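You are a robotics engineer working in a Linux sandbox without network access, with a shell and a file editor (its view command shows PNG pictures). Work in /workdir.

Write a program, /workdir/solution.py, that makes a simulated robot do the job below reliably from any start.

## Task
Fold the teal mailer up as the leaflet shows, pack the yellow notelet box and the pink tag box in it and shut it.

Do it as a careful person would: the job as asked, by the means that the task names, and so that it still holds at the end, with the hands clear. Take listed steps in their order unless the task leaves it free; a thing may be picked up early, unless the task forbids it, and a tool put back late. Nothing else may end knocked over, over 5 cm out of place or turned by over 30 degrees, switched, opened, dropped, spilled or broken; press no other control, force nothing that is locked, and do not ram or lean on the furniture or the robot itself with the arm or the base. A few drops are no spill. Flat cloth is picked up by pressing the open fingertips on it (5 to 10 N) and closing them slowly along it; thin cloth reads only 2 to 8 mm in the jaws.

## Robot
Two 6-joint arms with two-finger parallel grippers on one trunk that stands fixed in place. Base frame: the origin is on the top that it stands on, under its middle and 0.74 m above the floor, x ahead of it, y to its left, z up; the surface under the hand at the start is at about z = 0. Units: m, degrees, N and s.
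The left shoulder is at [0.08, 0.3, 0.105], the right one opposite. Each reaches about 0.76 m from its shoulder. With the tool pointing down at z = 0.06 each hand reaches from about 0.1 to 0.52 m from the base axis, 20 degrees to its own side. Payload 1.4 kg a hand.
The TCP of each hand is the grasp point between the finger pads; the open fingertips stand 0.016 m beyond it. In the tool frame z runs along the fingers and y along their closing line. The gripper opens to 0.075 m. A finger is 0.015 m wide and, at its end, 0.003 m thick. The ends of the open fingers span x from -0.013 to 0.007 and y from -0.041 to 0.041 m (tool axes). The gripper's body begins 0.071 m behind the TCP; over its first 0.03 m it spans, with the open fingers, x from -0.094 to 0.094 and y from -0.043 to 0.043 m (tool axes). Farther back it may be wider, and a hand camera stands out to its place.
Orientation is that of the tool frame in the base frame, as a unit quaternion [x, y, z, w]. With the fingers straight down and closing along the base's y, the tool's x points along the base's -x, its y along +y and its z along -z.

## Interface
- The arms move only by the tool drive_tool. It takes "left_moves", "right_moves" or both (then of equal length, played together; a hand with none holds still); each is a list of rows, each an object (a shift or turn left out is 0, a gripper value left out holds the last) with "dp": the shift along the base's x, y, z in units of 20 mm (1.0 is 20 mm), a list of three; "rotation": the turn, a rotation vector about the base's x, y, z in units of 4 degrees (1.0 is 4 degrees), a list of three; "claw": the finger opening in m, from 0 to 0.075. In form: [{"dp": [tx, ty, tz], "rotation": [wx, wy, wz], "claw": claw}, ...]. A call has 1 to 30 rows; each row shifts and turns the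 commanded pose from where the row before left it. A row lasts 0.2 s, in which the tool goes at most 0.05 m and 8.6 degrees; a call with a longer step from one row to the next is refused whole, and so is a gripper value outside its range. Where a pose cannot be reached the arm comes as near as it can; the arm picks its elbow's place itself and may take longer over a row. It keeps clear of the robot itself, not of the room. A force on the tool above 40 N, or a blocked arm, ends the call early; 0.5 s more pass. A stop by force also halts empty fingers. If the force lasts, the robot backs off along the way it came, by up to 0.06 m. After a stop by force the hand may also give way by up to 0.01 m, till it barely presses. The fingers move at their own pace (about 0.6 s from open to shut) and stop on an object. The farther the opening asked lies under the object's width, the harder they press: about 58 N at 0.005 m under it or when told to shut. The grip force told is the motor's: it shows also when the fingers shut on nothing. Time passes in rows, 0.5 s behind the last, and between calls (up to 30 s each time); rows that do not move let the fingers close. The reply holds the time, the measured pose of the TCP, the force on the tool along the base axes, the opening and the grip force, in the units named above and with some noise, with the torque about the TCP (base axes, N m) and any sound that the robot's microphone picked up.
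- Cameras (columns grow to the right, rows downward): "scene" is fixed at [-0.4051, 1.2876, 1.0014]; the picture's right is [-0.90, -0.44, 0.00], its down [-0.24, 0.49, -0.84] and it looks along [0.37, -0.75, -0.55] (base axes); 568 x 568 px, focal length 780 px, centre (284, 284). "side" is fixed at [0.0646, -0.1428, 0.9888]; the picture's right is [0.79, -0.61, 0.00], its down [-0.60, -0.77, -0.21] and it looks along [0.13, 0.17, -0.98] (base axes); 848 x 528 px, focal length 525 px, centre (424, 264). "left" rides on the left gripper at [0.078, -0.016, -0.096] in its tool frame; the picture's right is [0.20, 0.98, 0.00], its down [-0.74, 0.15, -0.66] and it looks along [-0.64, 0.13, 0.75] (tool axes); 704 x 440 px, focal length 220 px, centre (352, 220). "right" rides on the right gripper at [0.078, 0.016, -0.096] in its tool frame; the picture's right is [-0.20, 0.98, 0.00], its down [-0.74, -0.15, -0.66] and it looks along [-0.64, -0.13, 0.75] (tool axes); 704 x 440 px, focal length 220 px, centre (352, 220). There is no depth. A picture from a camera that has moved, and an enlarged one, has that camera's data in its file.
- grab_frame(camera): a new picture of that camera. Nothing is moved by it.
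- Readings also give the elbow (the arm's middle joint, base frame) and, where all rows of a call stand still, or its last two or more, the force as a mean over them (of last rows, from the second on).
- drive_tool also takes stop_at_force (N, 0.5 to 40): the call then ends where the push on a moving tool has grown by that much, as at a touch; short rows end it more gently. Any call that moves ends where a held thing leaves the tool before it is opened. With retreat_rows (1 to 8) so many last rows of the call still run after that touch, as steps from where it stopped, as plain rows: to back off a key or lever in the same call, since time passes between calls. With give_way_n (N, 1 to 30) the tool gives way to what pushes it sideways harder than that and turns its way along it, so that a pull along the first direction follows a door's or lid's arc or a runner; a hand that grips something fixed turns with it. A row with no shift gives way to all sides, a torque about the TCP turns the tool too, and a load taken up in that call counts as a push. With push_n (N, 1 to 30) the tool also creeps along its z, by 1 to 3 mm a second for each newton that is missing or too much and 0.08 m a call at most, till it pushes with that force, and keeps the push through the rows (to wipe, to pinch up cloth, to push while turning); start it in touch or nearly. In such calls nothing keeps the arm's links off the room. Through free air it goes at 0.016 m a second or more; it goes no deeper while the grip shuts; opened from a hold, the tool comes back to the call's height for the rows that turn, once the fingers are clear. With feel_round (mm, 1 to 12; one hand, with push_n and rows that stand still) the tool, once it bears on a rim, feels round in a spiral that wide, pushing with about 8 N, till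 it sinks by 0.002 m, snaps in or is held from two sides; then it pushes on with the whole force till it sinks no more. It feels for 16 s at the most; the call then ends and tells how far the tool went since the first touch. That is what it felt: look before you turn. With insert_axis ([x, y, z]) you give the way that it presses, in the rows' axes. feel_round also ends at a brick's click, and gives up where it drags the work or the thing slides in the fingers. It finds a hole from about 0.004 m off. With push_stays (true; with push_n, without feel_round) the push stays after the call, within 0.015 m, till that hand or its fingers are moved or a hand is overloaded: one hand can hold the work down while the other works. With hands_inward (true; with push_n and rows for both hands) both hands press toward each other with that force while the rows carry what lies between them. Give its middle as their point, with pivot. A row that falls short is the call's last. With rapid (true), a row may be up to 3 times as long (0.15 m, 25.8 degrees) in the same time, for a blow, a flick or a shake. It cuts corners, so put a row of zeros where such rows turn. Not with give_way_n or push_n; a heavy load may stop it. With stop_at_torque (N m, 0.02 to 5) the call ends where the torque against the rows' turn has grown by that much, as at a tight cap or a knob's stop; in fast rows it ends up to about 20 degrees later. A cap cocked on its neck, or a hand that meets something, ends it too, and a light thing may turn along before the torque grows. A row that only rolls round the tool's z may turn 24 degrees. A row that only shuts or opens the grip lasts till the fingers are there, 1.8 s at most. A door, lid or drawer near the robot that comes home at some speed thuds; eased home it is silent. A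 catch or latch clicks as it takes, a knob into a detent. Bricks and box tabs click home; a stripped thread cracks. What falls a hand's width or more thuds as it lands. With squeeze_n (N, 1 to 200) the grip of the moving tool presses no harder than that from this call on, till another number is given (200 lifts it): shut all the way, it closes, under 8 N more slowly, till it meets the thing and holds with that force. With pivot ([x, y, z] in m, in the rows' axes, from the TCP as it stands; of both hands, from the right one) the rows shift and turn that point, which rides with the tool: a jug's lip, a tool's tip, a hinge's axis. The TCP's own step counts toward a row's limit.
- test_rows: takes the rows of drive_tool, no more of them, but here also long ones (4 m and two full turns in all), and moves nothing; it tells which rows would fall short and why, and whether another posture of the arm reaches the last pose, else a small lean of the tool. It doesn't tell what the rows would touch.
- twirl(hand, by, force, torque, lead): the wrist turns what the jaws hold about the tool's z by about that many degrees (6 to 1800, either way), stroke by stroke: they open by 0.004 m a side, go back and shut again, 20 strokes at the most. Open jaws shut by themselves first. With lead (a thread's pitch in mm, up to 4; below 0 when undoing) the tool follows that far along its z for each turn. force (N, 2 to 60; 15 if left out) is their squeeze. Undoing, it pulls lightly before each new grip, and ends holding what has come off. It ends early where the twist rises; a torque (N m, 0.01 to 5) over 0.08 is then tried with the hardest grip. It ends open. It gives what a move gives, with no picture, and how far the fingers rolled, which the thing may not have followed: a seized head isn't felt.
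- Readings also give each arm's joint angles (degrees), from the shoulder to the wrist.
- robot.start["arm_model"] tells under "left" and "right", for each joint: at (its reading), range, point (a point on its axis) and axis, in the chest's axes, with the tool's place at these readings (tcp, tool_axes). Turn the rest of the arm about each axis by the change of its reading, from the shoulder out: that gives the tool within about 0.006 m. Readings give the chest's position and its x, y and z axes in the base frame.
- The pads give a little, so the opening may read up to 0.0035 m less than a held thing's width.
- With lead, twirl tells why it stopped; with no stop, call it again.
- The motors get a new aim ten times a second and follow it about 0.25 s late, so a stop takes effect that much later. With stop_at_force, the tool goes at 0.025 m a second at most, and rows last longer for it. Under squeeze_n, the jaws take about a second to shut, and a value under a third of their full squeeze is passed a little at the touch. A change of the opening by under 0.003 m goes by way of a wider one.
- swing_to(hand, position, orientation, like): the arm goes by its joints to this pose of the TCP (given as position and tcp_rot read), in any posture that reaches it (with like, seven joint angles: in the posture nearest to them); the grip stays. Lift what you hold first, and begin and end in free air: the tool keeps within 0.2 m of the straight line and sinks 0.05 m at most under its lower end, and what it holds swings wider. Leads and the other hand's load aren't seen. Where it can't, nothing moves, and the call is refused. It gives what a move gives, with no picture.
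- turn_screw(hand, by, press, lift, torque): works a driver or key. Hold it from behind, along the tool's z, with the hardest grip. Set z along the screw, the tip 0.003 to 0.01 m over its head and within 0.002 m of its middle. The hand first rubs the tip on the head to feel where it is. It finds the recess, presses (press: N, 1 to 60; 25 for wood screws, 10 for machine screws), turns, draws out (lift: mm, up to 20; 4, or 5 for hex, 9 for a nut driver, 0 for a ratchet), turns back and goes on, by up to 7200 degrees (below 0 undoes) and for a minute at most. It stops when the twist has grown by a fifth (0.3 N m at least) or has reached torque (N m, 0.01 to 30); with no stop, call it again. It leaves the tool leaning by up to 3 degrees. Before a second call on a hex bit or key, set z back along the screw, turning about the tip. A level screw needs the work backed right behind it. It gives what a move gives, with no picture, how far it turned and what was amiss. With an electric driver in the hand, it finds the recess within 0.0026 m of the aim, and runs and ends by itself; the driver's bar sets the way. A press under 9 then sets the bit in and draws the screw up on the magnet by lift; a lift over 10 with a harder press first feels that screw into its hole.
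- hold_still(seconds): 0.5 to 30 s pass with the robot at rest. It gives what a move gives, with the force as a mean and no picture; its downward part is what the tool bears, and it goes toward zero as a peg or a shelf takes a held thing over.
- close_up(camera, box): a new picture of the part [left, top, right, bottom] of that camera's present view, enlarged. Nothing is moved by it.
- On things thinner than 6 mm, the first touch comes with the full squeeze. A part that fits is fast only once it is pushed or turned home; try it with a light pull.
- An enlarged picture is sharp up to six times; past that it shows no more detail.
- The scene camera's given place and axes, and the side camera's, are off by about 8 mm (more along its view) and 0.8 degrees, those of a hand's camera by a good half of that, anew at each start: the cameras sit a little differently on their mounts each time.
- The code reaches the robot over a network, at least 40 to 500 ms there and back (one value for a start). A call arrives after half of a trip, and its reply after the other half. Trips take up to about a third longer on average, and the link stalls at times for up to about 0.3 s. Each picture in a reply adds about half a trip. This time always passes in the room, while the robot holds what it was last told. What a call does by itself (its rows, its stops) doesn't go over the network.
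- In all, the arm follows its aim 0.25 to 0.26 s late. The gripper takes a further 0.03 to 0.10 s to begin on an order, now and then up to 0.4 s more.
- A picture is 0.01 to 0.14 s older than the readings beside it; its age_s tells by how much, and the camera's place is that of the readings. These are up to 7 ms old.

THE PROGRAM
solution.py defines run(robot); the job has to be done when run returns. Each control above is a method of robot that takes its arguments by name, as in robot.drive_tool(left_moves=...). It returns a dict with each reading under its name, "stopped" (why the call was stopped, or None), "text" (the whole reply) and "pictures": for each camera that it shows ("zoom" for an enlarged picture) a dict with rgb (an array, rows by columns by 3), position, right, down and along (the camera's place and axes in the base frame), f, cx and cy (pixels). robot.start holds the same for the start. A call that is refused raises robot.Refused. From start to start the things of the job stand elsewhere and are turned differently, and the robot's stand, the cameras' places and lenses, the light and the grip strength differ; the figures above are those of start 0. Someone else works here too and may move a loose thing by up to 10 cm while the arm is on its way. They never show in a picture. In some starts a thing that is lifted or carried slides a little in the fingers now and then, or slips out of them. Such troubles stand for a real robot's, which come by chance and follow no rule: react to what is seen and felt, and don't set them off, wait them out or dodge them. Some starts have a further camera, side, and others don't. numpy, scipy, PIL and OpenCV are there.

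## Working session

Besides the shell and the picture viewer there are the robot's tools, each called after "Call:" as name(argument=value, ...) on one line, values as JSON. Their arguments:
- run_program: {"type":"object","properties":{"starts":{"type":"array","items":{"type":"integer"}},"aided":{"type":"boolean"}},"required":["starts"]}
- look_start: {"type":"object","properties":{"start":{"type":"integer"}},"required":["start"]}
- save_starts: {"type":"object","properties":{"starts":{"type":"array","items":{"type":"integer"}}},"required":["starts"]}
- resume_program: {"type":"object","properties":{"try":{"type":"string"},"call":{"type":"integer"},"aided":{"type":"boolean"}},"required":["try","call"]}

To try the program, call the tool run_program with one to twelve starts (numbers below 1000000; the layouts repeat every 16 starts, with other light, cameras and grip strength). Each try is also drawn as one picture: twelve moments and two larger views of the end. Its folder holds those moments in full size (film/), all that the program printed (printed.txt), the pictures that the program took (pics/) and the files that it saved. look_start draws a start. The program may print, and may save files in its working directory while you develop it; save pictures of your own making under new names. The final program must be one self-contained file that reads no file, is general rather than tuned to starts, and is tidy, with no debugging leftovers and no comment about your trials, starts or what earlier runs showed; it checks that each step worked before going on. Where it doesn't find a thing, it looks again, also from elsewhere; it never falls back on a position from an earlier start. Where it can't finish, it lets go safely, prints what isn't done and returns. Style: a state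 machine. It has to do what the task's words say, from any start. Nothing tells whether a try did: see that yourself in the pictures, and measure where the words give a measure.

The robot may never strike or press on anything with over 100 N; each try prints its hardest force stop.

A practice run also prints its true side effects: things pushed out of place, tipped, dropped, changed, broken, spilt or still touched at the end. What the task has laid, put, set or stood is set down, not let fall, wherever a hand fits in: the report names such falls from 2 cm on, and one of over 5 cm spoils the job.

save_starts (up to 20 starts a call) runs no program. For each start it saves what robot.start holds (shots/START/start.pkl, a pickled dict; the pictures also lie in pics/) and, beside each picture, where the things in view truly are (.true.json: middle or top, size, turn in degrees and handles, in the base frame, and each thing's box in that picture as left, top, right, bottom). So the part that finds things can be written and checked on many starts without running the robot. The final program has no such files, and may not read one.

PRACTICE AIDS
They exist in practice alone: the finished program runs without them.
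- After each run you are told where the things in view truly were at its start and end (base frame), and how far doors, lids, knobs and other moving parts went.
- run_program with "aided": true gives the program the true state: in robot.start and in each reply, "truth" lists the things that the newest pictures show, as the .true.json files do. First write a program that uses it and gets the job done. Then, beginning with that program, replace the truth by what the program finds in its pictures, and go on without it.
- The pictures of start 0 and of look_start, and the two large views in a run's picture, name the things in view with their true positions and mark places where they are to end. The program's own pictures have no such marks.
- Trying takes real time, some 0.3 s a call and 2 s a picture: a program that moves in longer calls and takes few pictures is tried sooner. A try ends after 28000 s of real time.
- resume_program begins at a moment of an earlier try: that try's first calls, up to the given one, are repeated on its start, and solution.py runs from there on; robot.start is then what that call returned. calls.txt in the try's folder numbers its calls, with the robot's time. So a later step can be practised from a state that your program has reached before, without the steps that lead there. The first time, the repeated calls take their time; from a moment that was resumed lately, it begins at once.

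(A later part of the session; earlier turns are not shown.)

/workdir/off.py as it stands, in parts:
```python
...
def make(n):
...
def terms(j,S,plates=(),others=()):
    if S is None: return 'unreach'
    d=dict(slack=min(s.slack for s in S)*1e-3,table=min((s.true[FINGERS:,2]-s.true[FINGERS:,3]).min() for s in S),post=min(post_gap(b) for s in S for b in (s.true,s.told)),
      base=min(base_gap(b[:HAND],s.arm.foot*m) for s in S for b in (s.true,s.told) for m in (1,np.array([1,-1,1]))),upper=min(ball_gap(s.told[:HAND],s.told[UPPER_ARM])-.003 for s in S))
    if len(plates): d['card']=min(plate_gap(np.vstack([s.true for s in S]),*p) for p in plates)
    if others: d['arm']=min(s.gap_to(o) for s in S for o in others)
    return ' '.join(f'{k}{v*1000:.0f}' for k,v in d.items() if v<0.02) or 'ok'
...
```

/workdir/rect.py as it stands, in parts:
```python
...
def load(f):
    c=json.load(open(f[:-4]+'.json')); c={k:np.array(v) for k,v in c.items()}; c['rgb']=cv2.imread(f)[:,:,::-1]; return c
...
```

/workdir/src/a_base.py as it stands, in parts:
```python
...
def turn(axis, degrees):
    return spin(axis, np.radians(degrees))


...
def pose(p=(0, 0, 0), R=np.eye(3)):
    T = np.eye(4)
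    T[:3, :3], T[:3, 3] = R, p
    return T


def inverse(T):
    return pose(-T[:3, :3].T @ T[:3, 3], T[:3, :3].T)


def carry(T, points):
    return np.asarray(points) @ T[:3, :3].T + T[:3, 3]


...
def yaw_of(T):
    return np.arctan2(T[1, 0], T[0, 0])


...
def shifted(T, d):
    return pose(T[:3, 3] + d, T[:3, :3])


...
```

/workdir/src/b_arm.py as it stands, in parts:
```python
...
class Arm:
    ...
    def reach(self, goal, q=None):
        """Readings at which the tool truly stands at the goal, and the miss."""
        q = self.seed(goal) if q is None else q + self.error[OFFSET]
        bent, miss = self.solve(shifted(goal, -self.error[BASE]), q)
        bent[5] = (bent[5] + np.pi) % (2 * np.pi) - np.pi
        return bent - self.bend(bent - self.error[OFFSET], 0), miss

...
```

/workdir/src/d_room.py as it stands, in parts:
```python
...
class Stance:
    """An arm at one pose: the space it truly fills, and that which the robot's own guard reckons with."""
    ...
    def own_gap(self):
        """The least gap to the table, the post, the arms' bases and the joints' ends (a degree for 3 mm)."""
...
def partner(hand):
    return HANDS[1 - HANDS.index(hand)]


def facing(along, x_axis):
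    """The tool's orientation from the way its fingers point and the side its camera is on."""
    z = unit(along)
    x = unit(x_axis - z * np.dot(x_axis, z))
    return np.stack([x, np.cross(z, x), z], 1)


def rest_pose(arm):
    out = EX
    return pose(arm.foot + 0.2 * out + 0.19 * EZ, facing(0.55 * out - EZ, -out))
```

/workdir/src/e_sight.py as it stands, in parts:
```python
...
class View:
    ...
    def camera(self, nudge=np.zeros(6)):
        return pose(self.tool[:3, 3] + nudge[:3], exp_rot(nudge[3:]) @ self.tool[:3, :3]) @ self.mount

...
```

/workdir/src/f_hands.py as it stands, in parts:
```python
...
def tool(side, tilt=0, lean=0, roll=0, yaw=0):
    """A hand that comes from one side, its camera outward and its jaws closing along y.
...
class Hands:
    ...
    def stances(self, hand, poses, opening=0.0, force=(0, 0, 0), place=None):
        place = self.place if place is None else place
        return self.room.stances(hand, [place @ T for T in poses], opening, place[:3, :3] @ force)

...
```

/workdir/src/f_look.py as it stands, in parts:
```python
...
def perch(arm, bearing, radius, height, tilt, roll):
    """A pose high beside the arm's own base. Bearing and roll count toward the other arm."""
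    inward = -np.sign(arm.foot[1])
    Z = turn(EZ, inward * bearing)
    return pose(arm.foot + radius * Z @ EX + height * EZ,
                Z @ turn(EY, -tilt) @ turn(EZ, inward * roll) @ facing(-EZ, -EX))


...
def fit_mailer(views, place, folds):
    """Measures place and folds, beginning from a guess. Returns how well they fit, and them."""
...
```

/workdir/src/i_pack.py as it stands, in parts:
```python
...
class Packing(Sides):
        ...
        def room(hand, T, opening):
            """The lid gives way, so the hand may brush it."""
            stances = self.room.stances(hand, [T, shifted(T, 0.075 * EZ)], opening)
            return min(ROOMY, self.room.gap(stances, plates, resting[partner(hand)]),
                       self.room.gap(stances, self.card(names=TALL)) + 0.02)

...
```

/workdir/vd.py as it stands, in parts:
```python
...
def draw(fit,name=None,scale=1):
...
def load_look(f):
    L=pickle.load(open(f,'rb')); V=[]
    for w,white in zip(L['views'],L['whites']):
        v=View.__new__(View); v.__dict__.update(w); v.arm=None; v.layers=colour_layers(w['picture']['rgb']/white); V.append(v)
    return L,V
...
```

```bash
cd /workdir; cut -c1-200 runs/071_start7/log.txt; for s in 13 11 2; do echo; echo $s; grep -n "room \[\|shoved\|stop\|out of\|Trouble" runs/071_start$s/log.txt | cut -c1-140; done; ls runs/071_start*/look*.pkl | wc -l; ls -d runs/* | tail -12
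```

```text
== survey
kept survey1.pkl 1.1
44s found |  B 0,0,0
113s calibrated [11, 12] |  B 0,0,0
113s goal 0.180 table [[-0.4, -0.55], [0.39, 0.41]] ['leaflet', 'prop', 'yellow notelet box', 'pink tag box'] |  B 0,0,0
== clear
kept clear1.pkl 141.6
145s box seen True off [ 1. -2. -0.] |  B 0,0,-0
145s left room 4 tilt 0 |  B 0,0,-0
149s left hand out of reach, approached as far as the arm can: row 5 (row 5: the arm would meet the robot's body; short by 0.006 m and 0.0 degrees) |  B 0,0,-0
left hand out of reach, approached as far as the arm can: row 5 (row 5: the arm would meet the robot's body; short by 0.006 m and 0.0 degrees)
150s left hand out of reach, approached as far as the arm can: row 1 (row 1: the arm would meet the robot's body; short by 0.004 m and 1.0 degrees) |  B 0,0,-0
Traceback (most recent call last):
  File "/workdir/job.py", line 75, in go
    state=state()
  File "/workdir/src/l_job.py", line 54, in clear
    self.move_box(name, self.free_spots(name))
    ~~~~~~~~~~~~~^^^^^^^^^^^^^^^^^^^^^^^^^^^^^
  File "/workdir/src/i_pack.py", line 87, in move_box
    self.leave(hand, (0, 0, max(10, 70 - self.tip(hand)[2])), claw=BOXES[name][1] + 0.009)
    ~~~~~~~~~~^^^^^^^^^^^^^^^^^^^^^^^^^^^^^^^^^^^^^^^^^^^^^^^^^^^^^^^^^^^^^^^^^^^^^^^^^^^^
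  File "/workdir/src/f_hands.py", line 108, in leave
    self.withdraw(hand, *(shifts or [(0, 0, 50)]), claw=claw)
    ~~~~~~~~~~~~~^^^^^^^^^^^^^^^^^^^^^^^^^^^^^^^^^^^^^^^^^^^^
  File "/workdir/src/f_hands.py", line 123, in withdraw
    self.trace(hand, [T] * (2 if claw is None else 4) + self.body.line(T, goals, 0.015), claw, leeway=0.03)
    ~~~~~~~~~~^^^^^^^^^^^^^^^^^^^^^^^^^^^^^^^^^^^^^^^^^^^^^^^^^^^^^^^^^^^^^^^^^^^^^^^^^^^^^^^^^^^^^^^^^^^^^
  File "/workdir/src/f_hands.py", line 86, in trace
    self.run({hand: poses}, None if claw is None else {hand: claw}, None if push is None else {hand: push},
    ~~~~~~~~^^^^^^^^^^^^^^^^^^^^^^^^^^^^^^^^^^^^^^^^^^^^^^^^^^^^^^^^^^^^^^^^^^^^^^^^^^^^^^^^^^^^^^^^^^^^^^^
  File "/workdir/src/f_hands.py", line 83, in run
    raise Trouble(why)
lab.Trouble: left hand out of reach, approached as far as the arm can: row 1 (row 1: the arm would meet the robot's body; short by 0.004 m and 1.0 degrees)

13
16:185s room [[0, -110], [-97, 118]] 7 to [0.241, 0.083] 143 |  B 0,-0,-0
18:198s right hand out of reach, approached as far as the arm can: row 18 (row 18: the arm would meet the robot's body; short by 0.013 m and
19:right hand out of reach, approached as far as the arm can: row 18 (row 18: the arm would meet the robot's body; short by 0.013 m and 3.0 
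22:222s room [[0, -110], [-97, 118]] 7 to [0.242, 0.083] 143 |  B 1,2,-0
23:246s shoved |  B 10,-9,-5 t-6,-115,0
26:272s room [[0, -110], [-97, 118]] 9 to [0.168, 0.047] -152 |  B 2,-1,0
27:296s shoved |  B -0,0,-11 t-29,-108,1
30:321s room [[-143, -63], [97, 118]] 9 to [0.18, -0.0] -90 |  B 1,-1,-0
31:342s shoved |  B -7,12,-1 t-148,-49,2
85:    if s.tries[name]>(4 if name=='front_ear' else 2): raise Trouble('too many tries')
87:lab.Trouble: too many tries

11
15:180s room [[-97, 118], [84, 223]] 8 to [0.07, -0.0] -90 |  B -0,0,0
16:203s shoved |  B -5,1,-1 t-95,122,1
71:    if s.tries[name]>(4 if name=='front_ear' else 2): raise Trouble('too many tries')
73:lab.Trouble: too many tries

2
15:180s room [[-143, 63], [143, 63]] 5 to [0.18, -0.0] -90 |  B -0,-0,-0
16:198s shoved |  B -14,-12,-7 t-142,82,1
72:    if s.tries[name]>(4 if name=='front_ear' else 2): raise Trouble('too many tries')
74:lab.Trouble: too many tries
64
runs/069_start26
runs/069_start27
runs/069_start29
runs/069_start30
runs/070_start0
runs/070_start13
runs/071_start11
runs/071_start13
runs/071_start14
runs/071_start2
runs/071_start4
runs/071_start7
```

```bash
cd /workdir; cat > d5.py <<'E'
from vd import *
import time
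for f in sorted(glob.glob(f'runs/{sys.argv[1]}*/look*.pkl')):
    L=pickle.load(open(f,'rb')); print(f[5:],L['tag'][0],L['cams'],' '.join(f'{k[0]+k.split()[-1][0] if 0 else "".join(w[0] for w in k.split())}{v:.0f}' for k,v in L['tf'].items() if abs(v)>5 and 'ear' in k))
E
python d5.py 071 | head -70
```

```text
071_start11/look01.pkl bring ['left', 'right'] 
071_start11/look02.pkl first_ear ['left', 'right'] lbe96
071_start11/look03.pkl walls ['left', 'right'] rbe96 lbe90
071_start11/look04.pkl front_wall ['left', 'right'] rbe96 lbe90 rfe-12 lfe-12
071_start11/look05.pkl front_ear ['left', 'right'] rbe96 lbe90 rfe93 lfe-12
071_start11/look06.pkl front_ear ['left', 'right'] rbe96 lbe90 rfe93 lfe-12
071_start11/look07.pkl front_ear ['left', 'right'] rbe96 lbe90 rfe93 lfe93
071_start11/look08.pkl front_ear ['left', 'right'] rbe96 lbe90 rfe93 lfe94
071_start11/look09.pkl front_ear ['left', 'right'] rbe96 lbe90 rfe93 lfe95
071_start13/look01.pkl bring ['left', 'right'] 
071_start13/look02.pkl bring ['left', 'right'] 
071_start13/look03.pkl bring ['left', 'right'] 
071_start13/look04.pkl bring ['left', 'right'] 
071_start13/look05.pkl first_ear ['left', 'right'] lbe96
071_start13/look06.pkl walls ['left', 'right'] rbe97 lbe90
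071_start13/look07.pkl front_wall ['left', 'right'] rfe-19 lfe-19 rbe97 lbe90
071_start13/look08.pkl front_ear ['left', 'right'] rfe95 lfe-19 rbe97 lbe90
071_start13/look09.pkl front_ear ['left', 'right'] rfe95 lfe95 rbe97 lbe90
071_start13/look10.pkl front_ear ['left', 'right'] rfe95 lfe97 rbe97 lbe90
071_start13/look11.pkl front_ear ['left', 'right'] rfe95 lfe98 rbe97 lbe90
071_start14/look01.pkl bring ['left', 'right'] 
071_start14/look02.pkl bring ['left', 'right'] 
071_start14/look03.pkl bring ['left', 'right'] 
071_start14/look04.pkl first_ear ['left', 'right'] lbe96
071_start14/look05.pkl walls ['left', 'right'] rbe97 lbe90
071_start14/look06.pkl front_wall ['left', 'right'] lfe-14 rbe97 rfe-14 lbe90
071_start14/look07.pkl front_ear ['left', 'right'] lfe-14 rbe97 rfe94 lbe90
071_start14/look08.pkl front_ear ['left', 'right'] lfe-14 rbe97 rfe99 lbe90
071_start14/look09.pkl front_ear ['left', 'right'] lfe96 rbe97 rfe99 lbe90
071_start14/look10.pkl front_ear ['left', 'right'] lfe99 rbe97 rfe99 lbe90
071_start14/look11.pkl sides ['left'] lfe97 rbe90 rfe90 lbe88
071_start14/look12.pkl sides ['left', 'right'] lfe90 rbe90 rfe90 lbe89
071_start14/look13.pkl fill ['left', 'right'] lfe90 rbe90 rfe90 lbe89
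071_start14/look14.pkl fill ['left', 'right'] lfe90 rbe90 rfe90 lbe89
071_start14/look15.pkl shut ['left', 'right'] lfe90 rbe89 rfe90 lbe89
071_start14/look16.pkl finish ['left', 'right'] lfe90 rbe90 rfe90 lbe90
071_start2/look01.pkl bring ['left', 'right'] 
071_start2/look02.pkl first_ear ['left', 'right'] rbe97
071_start2/look03.pkl walls ['left', 'right'] rbe89 lbe97
071_start2/look04.pkl front_wall ['left', 'right'] rbe89 lfe-14 lbe97 rfe-14
071_start2/look05.pkl front_ear ['left', 'right'] rbe89 lfe-14 lbe97 rfe91
071_start2/look06.pkl front_ear ['left', 'right'] rbe89 lfe93 lbe97 rfe91
071_start2/look07.pkl front_ear ['left', 'right'] rbe89 lfe94 lbe97 rfe91
071_start2/look08.pkl front_ear ['left', 'right'] rbe89 lfe94 lbe97 rfe91
071_start4/look01.pkl bring ['left', 'right'] 
071_start4/look02.pkl bring ['left', 'right'] 
071_start4/look03.pkl bring ['left', 'right'] 
071_start4/look04.pkl bring ['left', 'right'] 
071_start4/look05.pkl bring ['left', 'right'] 
071_start4/look06.pkl bring ['left', 'right'] 
071_start4/look07.pkl bring ['left', 'right'] 
071_start4/look08.pkl first_ear ['left', 'right'] lbe96
071_start4/look09.pkl walls ['left', 'right'] lbe89 rbe97
071_start4/look10.pkl front_wall ['left', 'right'] lfe-13 lbe89 rfe-13 rbe97
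071_start4/look11.pkl front_ear ['left', 'right'] lfe-13 lbe89 rfe93 rbe97
071_start4/look12.pkl front_ear ['left', 'right'] lfe-13 lbe89 rfe98 rbe97
071_start4/look13.pkl front_ear ['left', 'right'] lfe-13 lbe89 rfe99 rbe97
071_start4/look14.pkl front_ear ['left', 'right'] lfe94 lbe89 rfe99 rbe97
071_start4/look15.pkl sides ['left'] lfe93 lbe89 rfe90 rbe90
071_start4/look16.pkl sides ['left', 'right'] lfe90 lbe89 rfe90 rbe90
071_start4/look17.pkl fill ['left', 'right'] lfe90 lbe89 rfe90 rbe90
071_start4/look18.pkl fill ['left', 'right'] lfe90 lbe89 rfe90 rbe90
071_start4/look19.pkl shut ['left', 'right'] lfe90 lbe89 rfe90 rbe89
071_start4/look20.pkl finish ['left', 'right'] lfe90 lbe90 rfe90 rbe90
```

```bash
cd /workdir; cat > d6.py <<'E'
from vd import *
ims=[]
for a in sys.argv[1:]:
    r,k=a.split(':'); L,V=load_look(glob.glob(f'runs/{r}')[0]+f'/look{int(k):02d}.pkl')
    fit,pl,fo=fit_mailer(V,L['true'],{**L['folds'],**L['tf']}); ims.append(draw(fit))
cv2.imwrite('v/a.png',np.vstack(ims))
E
python d6.py 071_start11:7 071_start14:7
```

```text
(no output)
```

View /workdir/v/a.png

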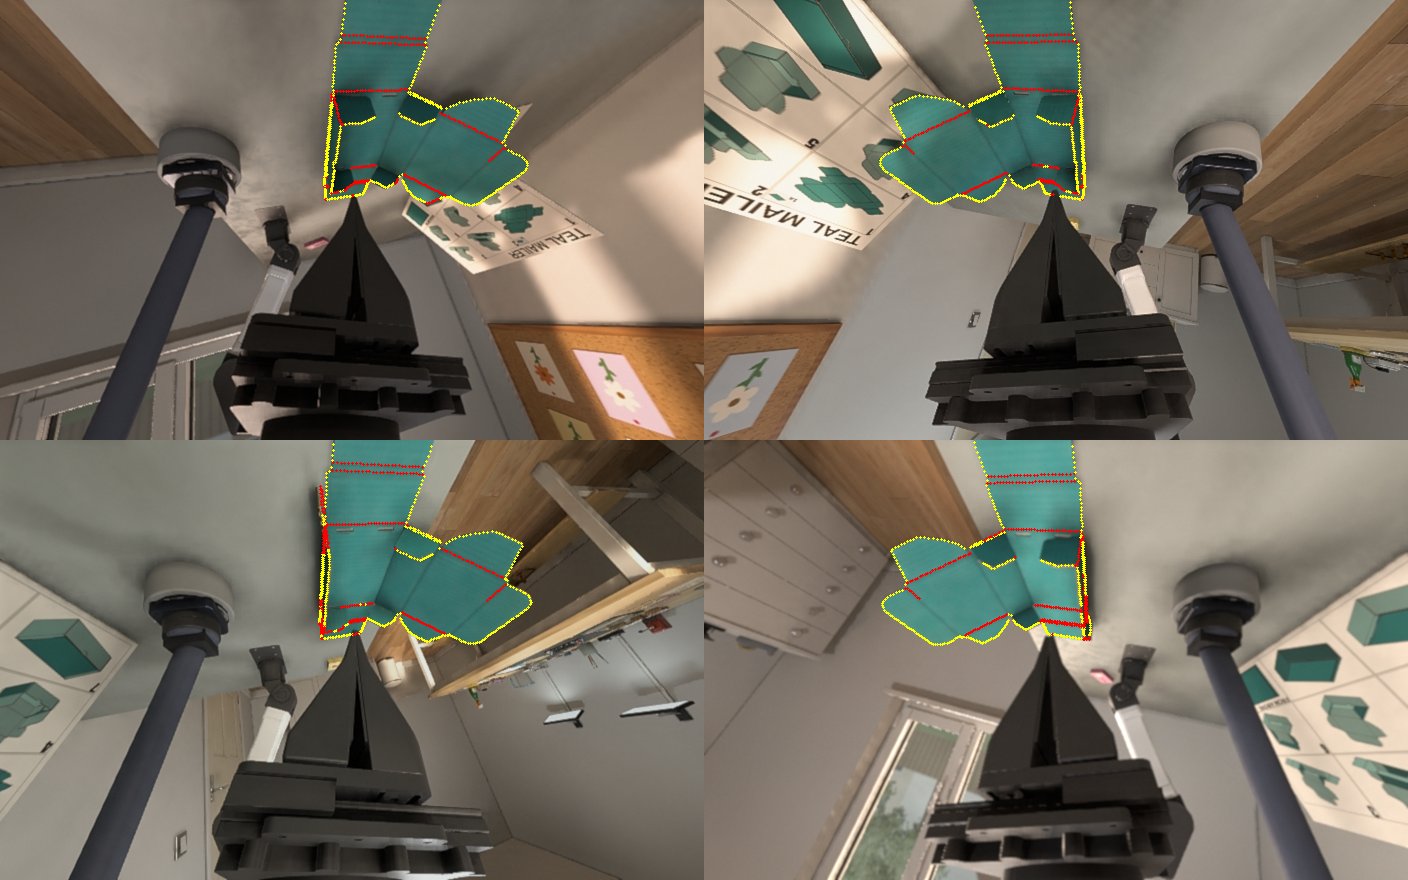

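```bash
cd /workdir; cat off.py; ls runs/071_start14/pics | wc -l; wc -l runs/071_start14/calls.txt; awk '{print $4}' runs/071_start14/calls.txt | sort | uniq -c; ls -la --time-style=full-iso runs/071_start14/*.pkl | awk '{print $7,$9}' | sort | cut -c1-8,19- | sed 's/runs.071_start14.//' | tr '\n' ';'; nproc
```

```text
"offline planning checks with a fake robot"
from job import *
class Fake:
    def __init__(s,n): s.start=pickle.load(open(f'shots/{n}/start.pkl','rb')); s.start['truth']=[t for c in ('scene','side','left','right') if os.path.exists(f'shots/{n}/pics/000_{c}.true.json') for t in json.load(open(f'shots/{n}/pics/000_{c}.true.json'))['things']]
def make(n):
    j=Dev(Fake(n)); j.sync(); j.note=lambda *a,**k:None
    for b in BOXES:
        if b in j.T: t=j.T[b]; j.room.plates[b]=box_plate(b,flat_pose(*t['centre'][:2],np.radians(t['yaw'])))
    if 'mailer leaflet' in j.T:
        t=j.T['mailer leaflet']; foot=flat_pose(*t['centre'][:2],np.radians(t['yaw']))@pose((0,-.0965,0))
        j.room.plates.update({"leaflet": (foot @ LEANING, rectangle(0.42, 0.306) + (0, 0.153), 0.001),"prop": (foot @ pose((0, 0.195, 0), turn(EX, 120)), rectangle(0.42, 0.195) + (0, 0.0975), 0.001)})
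    for a in j.body.arms.values(): a.q=a.aim=a.reach(rest_pose(a))[0]; a.width=0
    return j
def terms(j,S,plates=(),others=()):
    if S is None: return 'unreach'
    d=dict(slack=min(s.slack for s in S)*1e-3,table=min((s.true[FINGERS:,2]-s.true[FINGERS:,3]).min() for s in S),post=min(post_gap(b) for s in S for b in (s.true,s.told)),
      base=min(base_gap(b[:HAND],s.arm.foot*m) for s in S for b in (s.true,s.told) for m in (1,np.array([1,-1,1]))),upper=min(ball_gap(s.told[:HAND],s.told[UPPER_ARM])-.003 for s in S))
    if len(plates): d['card']=min(plate_gap(np.vstack([s.true for s in S]),*p) for p in plates)
    if others: d['arm']=min(s.gap_to(o) for s in S for o in others)
    return ' '.join(f'{k}{v*1000:.0f}' for k,v in d.items() if v<0.02) or 'ok'
def climb(f,x0,lo,hi,n=250,w=0.0,seed=0):
    "maximise f (m) with a small pull toward x0"
    rng=np.random.default_rng(seed); x0,lo,hi=(np.array(a,float) for a in (x0,lo,hi)); sc=lambda x:f(x)-w*np.abs((x-x0)/(hi-lo+1e-9)).mean()
    x=x0.copy(); b=sc(x)
    for k in range(n):
        y=np.clip(x+rng.normal(size=len(x))*(hi-lo)*0.25*(1-k/n+.1)*(rng.random(len(x))<0.45),lo,hi).round(); s=sc(y)
        if s>b: x,b=y,s
    return x,round(f(x)*1000)
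Wn=lambda *n:[k for k in PANELS if any(w in k for w in n)]
200
476 runs/071_start14/calls.txt
     16 close_up
    340 drive_tool
     80 grab_frame
     28 hold_still
     12 swing_to
14:17:34 survey1.pkl;14:21:36 clear1.pkl;14:22:07 bring1.pkl;14:23:05 look01.pkl;14:23:52 look02.pkl;14:24:47 look03.pkl;14:26:37 first_ear1.pkl;14:28:00 look04.pkl;14:28:04 walls1.pkl;14:30:43 look05.pkl;14:30:51 front_wall1.pkl;14:32:10 look06.pkl;14:32:14 front_ear1.pkl;14:33:17 look07.pkl;14:33:21 front_ear2.pkl;14:34:21 look08.pkl;14:34:25 front_ear3.pkl;14:35:44 look09.pkl;14:35:47 front_ear4.pkl;14:37:06 look10.pkl;14:37:09 sides1.pkl;14:38:36 look11.pkl;14:39:53 look12.pkl;14:39:56 fill1.pkl;14:40:38 look13.pkl;14:40:40 fill2.pkl;14:41:34 look14.pkl;14:41:36 shut1.pkl;14:45:19 look15.pkl;14:45:29 finish1.pkl;14:47:01 look16.pkl;2
```

```bash
cd /workdir; cat > d7.py <<'E'
from off import *
j=make(0); a=j.body.arms['left']
for p in PERCHES+((55,.16,.22,30,40),(35,.24,.2,25,70),(30,.25,.2,20,80),(25,.26,.2,15,90),(30,.24,.21,15,100),(20,.25,.2,10,110),(40,.24,.2,15,90),(40,.26,.2,10,80)):
    T=perch(a,*p); C=T@a.mount; q,m=a.reach(T); c=np.array([.25,0,.03]); X=carry(inverse(C),c)
    print(p,'cam',np.round(C[:3,3]*1000),'look',np.round(C[:3,2]*100),'px',np.round(220*X[:2]/X[2]),'tip',np.round(carry(T,TIP_POINT)*1000),f'{m:.3f}',np.round(np.degrees(q)),round(Stance(a,q,0).own_gap()*1000))
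E
python d7.py
```

```text
(55, 0.16, 0.22, 30, 40) cam [121. 279. 268.] look [ 25. -90. -36.] px [ 12. -72.] tip [156. 161. 207.] 0.000 [ 70. -38. 110.  78.  97. -27.] 27
(50, 0.2, 0.17, 35, 0) cam [100. 227. 204.] look [ 72. -65. -25.] px [-41. -81.] tip [195. 139. 158.] 0.000 [ 50. -38. 123.  59.  90.   0.] 33
(55, 0.16, 0.22, 30, 40) cam [121. 279. 268.] look [ 25. -90. -36.] px [ 12. -72.] tip [156. 161. 207.] 0.000 [ 70. -38. 110.  78.  97. -27.] 27
(35, 0.24, 0.2, 25, 70) cam [231. 262. 269.] look [ 20. -82. -54.] px [-42. -24.] tip [262. 157. 186.] 0.000 [ 48. -23. 109.  69.  95. -58.] 54
(30, 0.25, 0.2, 20, 80) cam [261. 269. 280.] look [ 12. -77. -63.] px [-36.  -4.] tip [281. 171. 185.] 0.000 [ 42. -18. 105.  73.  94. -69.] 42
(25, 0.26, 0.2, 15, 90) cam [292. 277. 288.] look [  2. -72. -69.] px [-26.  13.] tip [299. 187. 185.] 0.000 [ 36. -13. 101.  77.  93. -79.] 29
(30, 0.24, 0.21, 15, 100) cam [284. 262. 302.] look [-14. -68. -72.] px [12. -3.] tip [270. 177. 194.] 0.000 [ 43. -18. 102.  81.  93. -88.] 19
(20, 0.25, 0.2, 10, 110) cam [317. 290. 296.] look [-19. -62. -76.] px [18. 25.] tip [297. 212. 184.] 0.000 [ 31. -14. 101.  83.  92. -99.] 12
(40, 0.24, 0.2, 15, 90) cam [263. 231. 288.] look [-17. -70. -69.] px [ 18. -26.] tip [246. 142. 185.] 0.000 [ 53. -17. 104.  79.  93. -78.] 25
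(40, 0.26, 0.2, 10, 80) cam [272. 218. 289.] look [-11. -71. -70.] px [  3. -22.] tip [261. 130. 184.] 0.000 [ 50.  -7.  94.  82.  92. -70.] 14
```

```bash
cd /workdir; cat > d5.py <<'E'
from vd import *
for f in sorted(glob.glob(f'runs/{sys.argv[1]}*/look*.pkl')):
    L,V=load_look(f); print(f[5:],L['tag'][0],np.round(L['true'][:2,3]*1000),round(np.degrees(yaw_of(L['true']))),[np.round(v.camera()[:3,3]*1000) for v in V])
E
python d5.py 071_start14; python d5.py 071_start11
```

```text
071_start14/look01.pkl bring [242. -21.] 15 [array([119., 279., 268.]), array([ 115., -286.,  265.])]
071_start14/look02.pkl bring [213. -42.] -26 [array([119., 279., 267.]), array([ 119., -291.,  263.])]
071_start14/look03.pkl bring [187.  -1.] -82 [array([119., 280., 268.]), array([ 122., -289.,  263.])]
071_start14/look04.pkl first_ear [186.  -2.] -82 [array([118., 280., 267.]), array([ 117., -287.,  267.])]
071_start14/look05.pkl walls [241.   2.] -90 [array([119., 280., 266.]), array([ 118., -288.,  267.])]
071_start14/look06.pkl front_wall [241.   2.] -90 [array([118., 280., 266.]), array([ 117., -286.,  266.])]
071_start14/look07.pkl front_ear [241.   2.] -90 [array([118., 280., 265.]), array([ 120., -286.,  266.])]
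071_start14/look08.pkl front_ear [241.   3.] -90 [array([118., 281., 266.]), array([ 120., -286.,  265.])]
071_start14/look09.pkl front_ear [241.   2.] -90 [array([118., 280., 265.]), array([ 118., -285.,  265.])]
071_start14/look10.pkl front_ear [240.   2.] -90 [array([118., 280., 265.]), array([ 119., -287.,  266.])]
071_start14/look11.pkl sides [244.   3.] -90 [array([119., 280., 266.])]
071_start14/look12.pkl sides [249.  -2.] -89 [array([119., 280., 266.]), array([ 118., -286.,  266.])]
071_start14/look13.pkl fill [249.  -2.] -89 [array([119., 280., 266.]), array([ 116., -286.,  266.])]
071_start14/look14.pkl fill [249.  -2.] -89 [array([119., 280., 266.]), array([ 118., -287.,  266.])]
071_start14/look15.pkl shut [252.   3.] -85 [array([120., 279., 265.]), array([ 118., -286.,  266.])]
071_start14/look16.pkl finish [252.   3.] -80 [array([119., 279., 266.]), array([ 119., -286.,  266.])]
071_start11/look01.pkl bring [71.  5.] -91 [array([118., 291., 266.]), array([ 119., -283.,  270.])]
071_start11/look02.pkl first_ear [70.  6.] -92 [array([117., 291., 270.]), array([ 118., -283.,  268.])]
071_start11/look03.pkl walls [245.   2.] -91 [array([117., 290., 269.]), array([ 119., -284.,  269.])]
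071_start11/look04.pkl front_wall [246.   3.] -91 [array([116., 290., 271.]), array([ 118., -283.,  269.])]
071_start11/look05.pkl front_ear [246.   3.] -91 [array([117., 292., 271.]), array([ 119., -285.,  268.])]
071_start11/look06.pkl front_ear [246.   3.] -91 [array([ 89., 229., 205.]), array([  97., -230.,  203.])]
071_start11/look07.pkl front_ear [246.   3.] -91 [array([117., 292., 270.]), array([ 119., -284.,  268.])]
071_start11/look08.pkl front_ear [246.   3.] -91 [array([116., 292., 271.]), array([ 119., -284.,  270.])]
071_start11/look09.pkl front_ear [246.   3.] -91 [array([116., 291., 268.]), array([ 119., -284.,  267.])]
```

```bash
cd /workdir; cat d2.py; cat > d8.py <<'E'
from off import *
# all grasps of a box where it lies
for a in sys.argv[1:]:
    n,c=a.split(':'); j=make(int(n)); name=[b for b in BOXES if b.startswith(c)][0]; lies=j.room.plates[name][0]; print(a,np.round(lies[:2,3]*1000),round(np.degrees(yaw_of(lies))))
    plates=[p for o,p in j.room.plates.items() if o not in BOXES]; out=[]
    for hand in HANDS:
      rest=j.room.stances(partner(hand),[rest_pose(j.body.arms[partner(hand)])],0)
      for flip in (0,180):
        for along in (0,-21,21,-32,32):
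          for tilt in (-20,-10,0,10,20,32,45,60,72):
           for lean in (0,-15,15):
            T=lies@pose(R=turn(EZ,flip))@at((along,0,4),tool(1,tilt,lean)); S=j.room.stances(hand,[T,shifted(T,.075*EZ)],WIDE); g=j.room.gap(S,plates,rest)
            if g>0: out.append((round(g*1000),hand,flip,along,tilt,lean,terms(j,S,plates,rest)))
    for o in sorted(out,key=lambda o:-o[0])[:8]: print('  ',o)
    print('  no lean'); 
    for o in sorted([o for o in out if o[5]==0],key=lambda o:-o[0])[:6]: print('  ',o)
E
python d8.py 7:p 10:p 4:y
```

```text
from off import *
import time
BUILT={'front wall':90,'back wall':88,'lid':5,**{ear_name(s,e):90 for s in SIDES for e in ENDS},**{n:a for s in SIDES for n,a in zip(strip_names(s),(90,81,98))}}
for n in [int(a) for a in sys.argv[1:]]:
  try:
    j=make(n); t=time.time(); j.choose_place(); goal=j.goal
    print(n,'x',round(goal[0,3],2),'table',np.round(j.table[1][0],2),len(j.room.plates),end=' ')
    for b in BOXES:
        if j.in_the_way(b,j.room.plates[b][0]):
            S=j.free_spots(b); print('park',b[0],len(S),end=' '); room,hand,G,st,g=j.move_plan(b,S); print(hand[0],round(room*1000),np.round(g[:2,3],2).tolist(),end=' '); j.room.plates[b]=box_plate(b,g)
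    for k in range(6*('S' in os.environ)):
        if remoteness(j.place,goal)<.2: break
        nooks,seats,places=j.shove_plan(goal)
        j.place=places[-1]; print('|',np.round(j.place[:2,3]*1000).astype(int),round(np.degrees(yaw_of(j.place))),end=' ')
    if 'S' in os.environ: p=j.handle_plan(); print('handle',round(p[0]*1000),p[1],end=' ')
    j.place=WORK_PLACE; j.folds.update(BUILT)
    for b in BOXES: room,hand,G,st,g=j.move_plan(b,[j.place@pose((0,0,.003))]); print('pack',hand[0],round(room*1000),round(np.degrees(np.arccos(-G[2,2]))),end=' ')
    print(round(time.time()-t))
  except Trouble as e: print(e)
7:p [  6. 134.] -24
   (14, 'left', 0, -32, -20, -15, 'slack18 base14')
   (13, 'left', 0, -32, -20, 0, 'slack13 base13')
   (13, 'left', 0, -32, -10, 0, 'slack15 base13')
   (13, 'left', 0, -32, -10, 15, 'slack6 base13')
   (13, 'left', 0, -32, 0, 15, 'slack7 base13')
   (13, 'left', 180, -21, -20, 0, 'slack12 post13 base16')
   (13, 'left', 180, -21, -10, 0, 'slack15 post13 base13')
   (13, 'left', 180, -32, -20, 0, 'slack12 post13')
  no lean
   (13, 'left', 0, -32, -20, 0, 'slack13 base13')
   (13, 'left', 0, -32, -10, 0, 'slack15 base13')
   (13, 'left', 180, -21, -20, 0, 'slack12 post13 base16')
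   (13, 'left', 180, -21, -10, 0, 'slack15 post13 base13')
   (13, 'left', 180, -32, -20, 0, 'slack12 post13')
   (13, 'left', 180, -32, -10, 0, 'slack15 post13 base17')
10:p [ 779. -107.] -55
  no lean
4:y [  15. -450.] 138
   (22, 'right', 0, -32, 0, -15, 'slack9')
   (21, 'right', 0, -32, -20, 0, 'slack9')
   (21, 'right', 0, -32, 10, -15, 'slack11')
   (20, 'right', 0, -32, -10, 0, 'slack13')
   (18, 'right', 0, -32, 20, -15, 'slack12 base18')
   (17, 'right', 0, -32, -20, 15, 'slack14 base17')
   (15, 'right', 0, -32, 0, 0, 'slack17 base15')
   (14, 'right', 0, -21, -20, 0, 'slack9 base14')
  no lean
   (21, 'right', 0, -32, -20, 0, 'slack9')
   (20, 'right', 0, -32, -10, 0, 'slack13')
   (15, 'right', 0, -32, 0, 0, 'slack17 base15')
   (14, 'right', 0, -21, -20, 0, 'slack9 base14')
   (13, 'right', 0, -21, -10, 0, 'slack13 base13')
   (10, 'right', 0, -32, 10, 0, 'slack20 base10')
```

```bash
cd /workdir; cat > d7.py <<'E'
from off import *
j=make(0); a=j.body.arms['left']
def perch2(arm, bearing, radius, height, tilt, roll, nod):
    inward = -np.sign(arm.foot[1]); Z = turn(EZ, inward * bearing)
    return pose(arm.foot + radius * Z @ EX + height * EZ, Z @ turn(EY, -tilt) @ turn(EZ, inward * roll) @ turn(EY,-nod) @ facing(-EZ, -EX))
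out=[]
for b in (20,25,30,35):
 for r in (.22,.24,.26):
  for h in (.16,.18,.2):
   for tilt in (5,15,25):
    for roll in (55,65,75):
     for nod in (15,25,35):
      p=(b,r,h,tilt,roll,nod); T=perch2(a,*p); C=T@a.mount; X=carry(inverse(C),[.23,0,.03]); px=220*X[:2]/X[2]; tip=carry(T,TIP_POINT)
      if C[0,3]<.26 or px[1]>-65 or tip[1]<.17: continue
      q,m=a.reach(T)
      if m<1e-3: out.append((round(Stance(a,q,0).own_gap()*1000),p,np.round(C[:3,3]*1000),np.round(px),np.round(tip*1000),np.round(np.degrees(q))))
for o in sorted(out,key=lambda o:-o[0])[:14]: print(*o)
E
python d7.py
```

```text
59 (20, 0.24, 0.18, 25, 75, 35) [271. 341. 191.] [-74. -71.] [289. 206. 170.] [  0. -28. 120.  67.  47. -94.]
59 (20, 0.26, 0.16, 15, 65, 35) [272. 330. 176.] [-94. -69.] [308. 200. 149.] [  4. -22. 119.  60.  51. -77.]
59 (20, 0.26, 0.16, 25, 65, 35) [270. 331. 164.] [-111.  -70.] [310. 199. 151.] [  2. -30. 128.  51.  48. -78.]
59 (20, 0.26, 0.18, 15, 65, 35) [272. 330. 196.] [-95. -82.] [308. 200. 169.] [  4. -21. 114.  65.  51. -77.]
59 (20, 0.26, 0.18, 25, 65, 35) [270. 331. 184.] [-115.  -84.] [310. 199. 171.] [  2. -29. 123.  55.  48. -78.]
59 (20, 0.26, 0.18, 25, 75, 35) [289. 334. 191.] [-87. -70.] [308. 199. 170.] [  2. -25. 119.  63.  47. -92.]
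59 (20, 0.26, 0.2, 25, 65, 25) [263. 326. 223.] [-118.  -68.] [310. 201. 189.] [ 11. -28. 115.  59.  62. -71.]
59 (20, 0.26, 0.2, 25, 65, 35) [270. 331. 204.] [-118.  -98.] [310. 199. 191.] [  2. -28. 118.  59.  48. -78.]
59 (20, 0.26, 0.2, 25, 75, 35) [289. 334. 211.] [-90. -83.] [308. 199. 190.] [  2. -24. 114.  67.  47. -92.]
59 (25, 0.24, 0.16, 25, 75, 35) [273. 322. 171.] [-56. -67.] [280. 186. 150.] [  5. -29. 125.  62.  47. -94.]
59 (25, 0.24, 0.18, 25, 75, 35) [273. 322. 191.] [-59. -80.] [280. 186. 170.] [  5. -28. 120.  67.  47. -94.]
59 (25, 0.26, 0.16, 15, 65, 35) [274. 311. 176.] [-77. -73.] [298. 178. 149.] [  9. -22. 119.  60.  51. -77.]
59 (25, 0.26, 0.16, 25, 65, 35) [272. 312. 164.] [-94. -77.] [300. 178. 151.] [  7. -30. 128.  51.  48. -78.]
59 (25, 0.26, 0.16, 25, 75, 35) [291. 314. 171.] [-69. -66.] [298. 178. 150.] [  7. -25. 124.  58.  47. -92.]
```

```bash
cd /workdir; python d6.py 071_start14:16 071_start4:17; python - <<'E'
import cv2,numpy as np
a=cv2.imread('/workdir/v/a.png'); t=[a[y+40:y+240,x+230:x+480] for y in (0,440) for x in (0,704)]
cv2.imwrite('/workdir/v/a.png',cv2.resize(np.vstack([np.hstack(t[:2]),np.hstack(t[2:])]),None,fx=2.4,fy=2.4,interpolation=cv2.INTER_CUBIC))
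E
```

```text
(no output)
```

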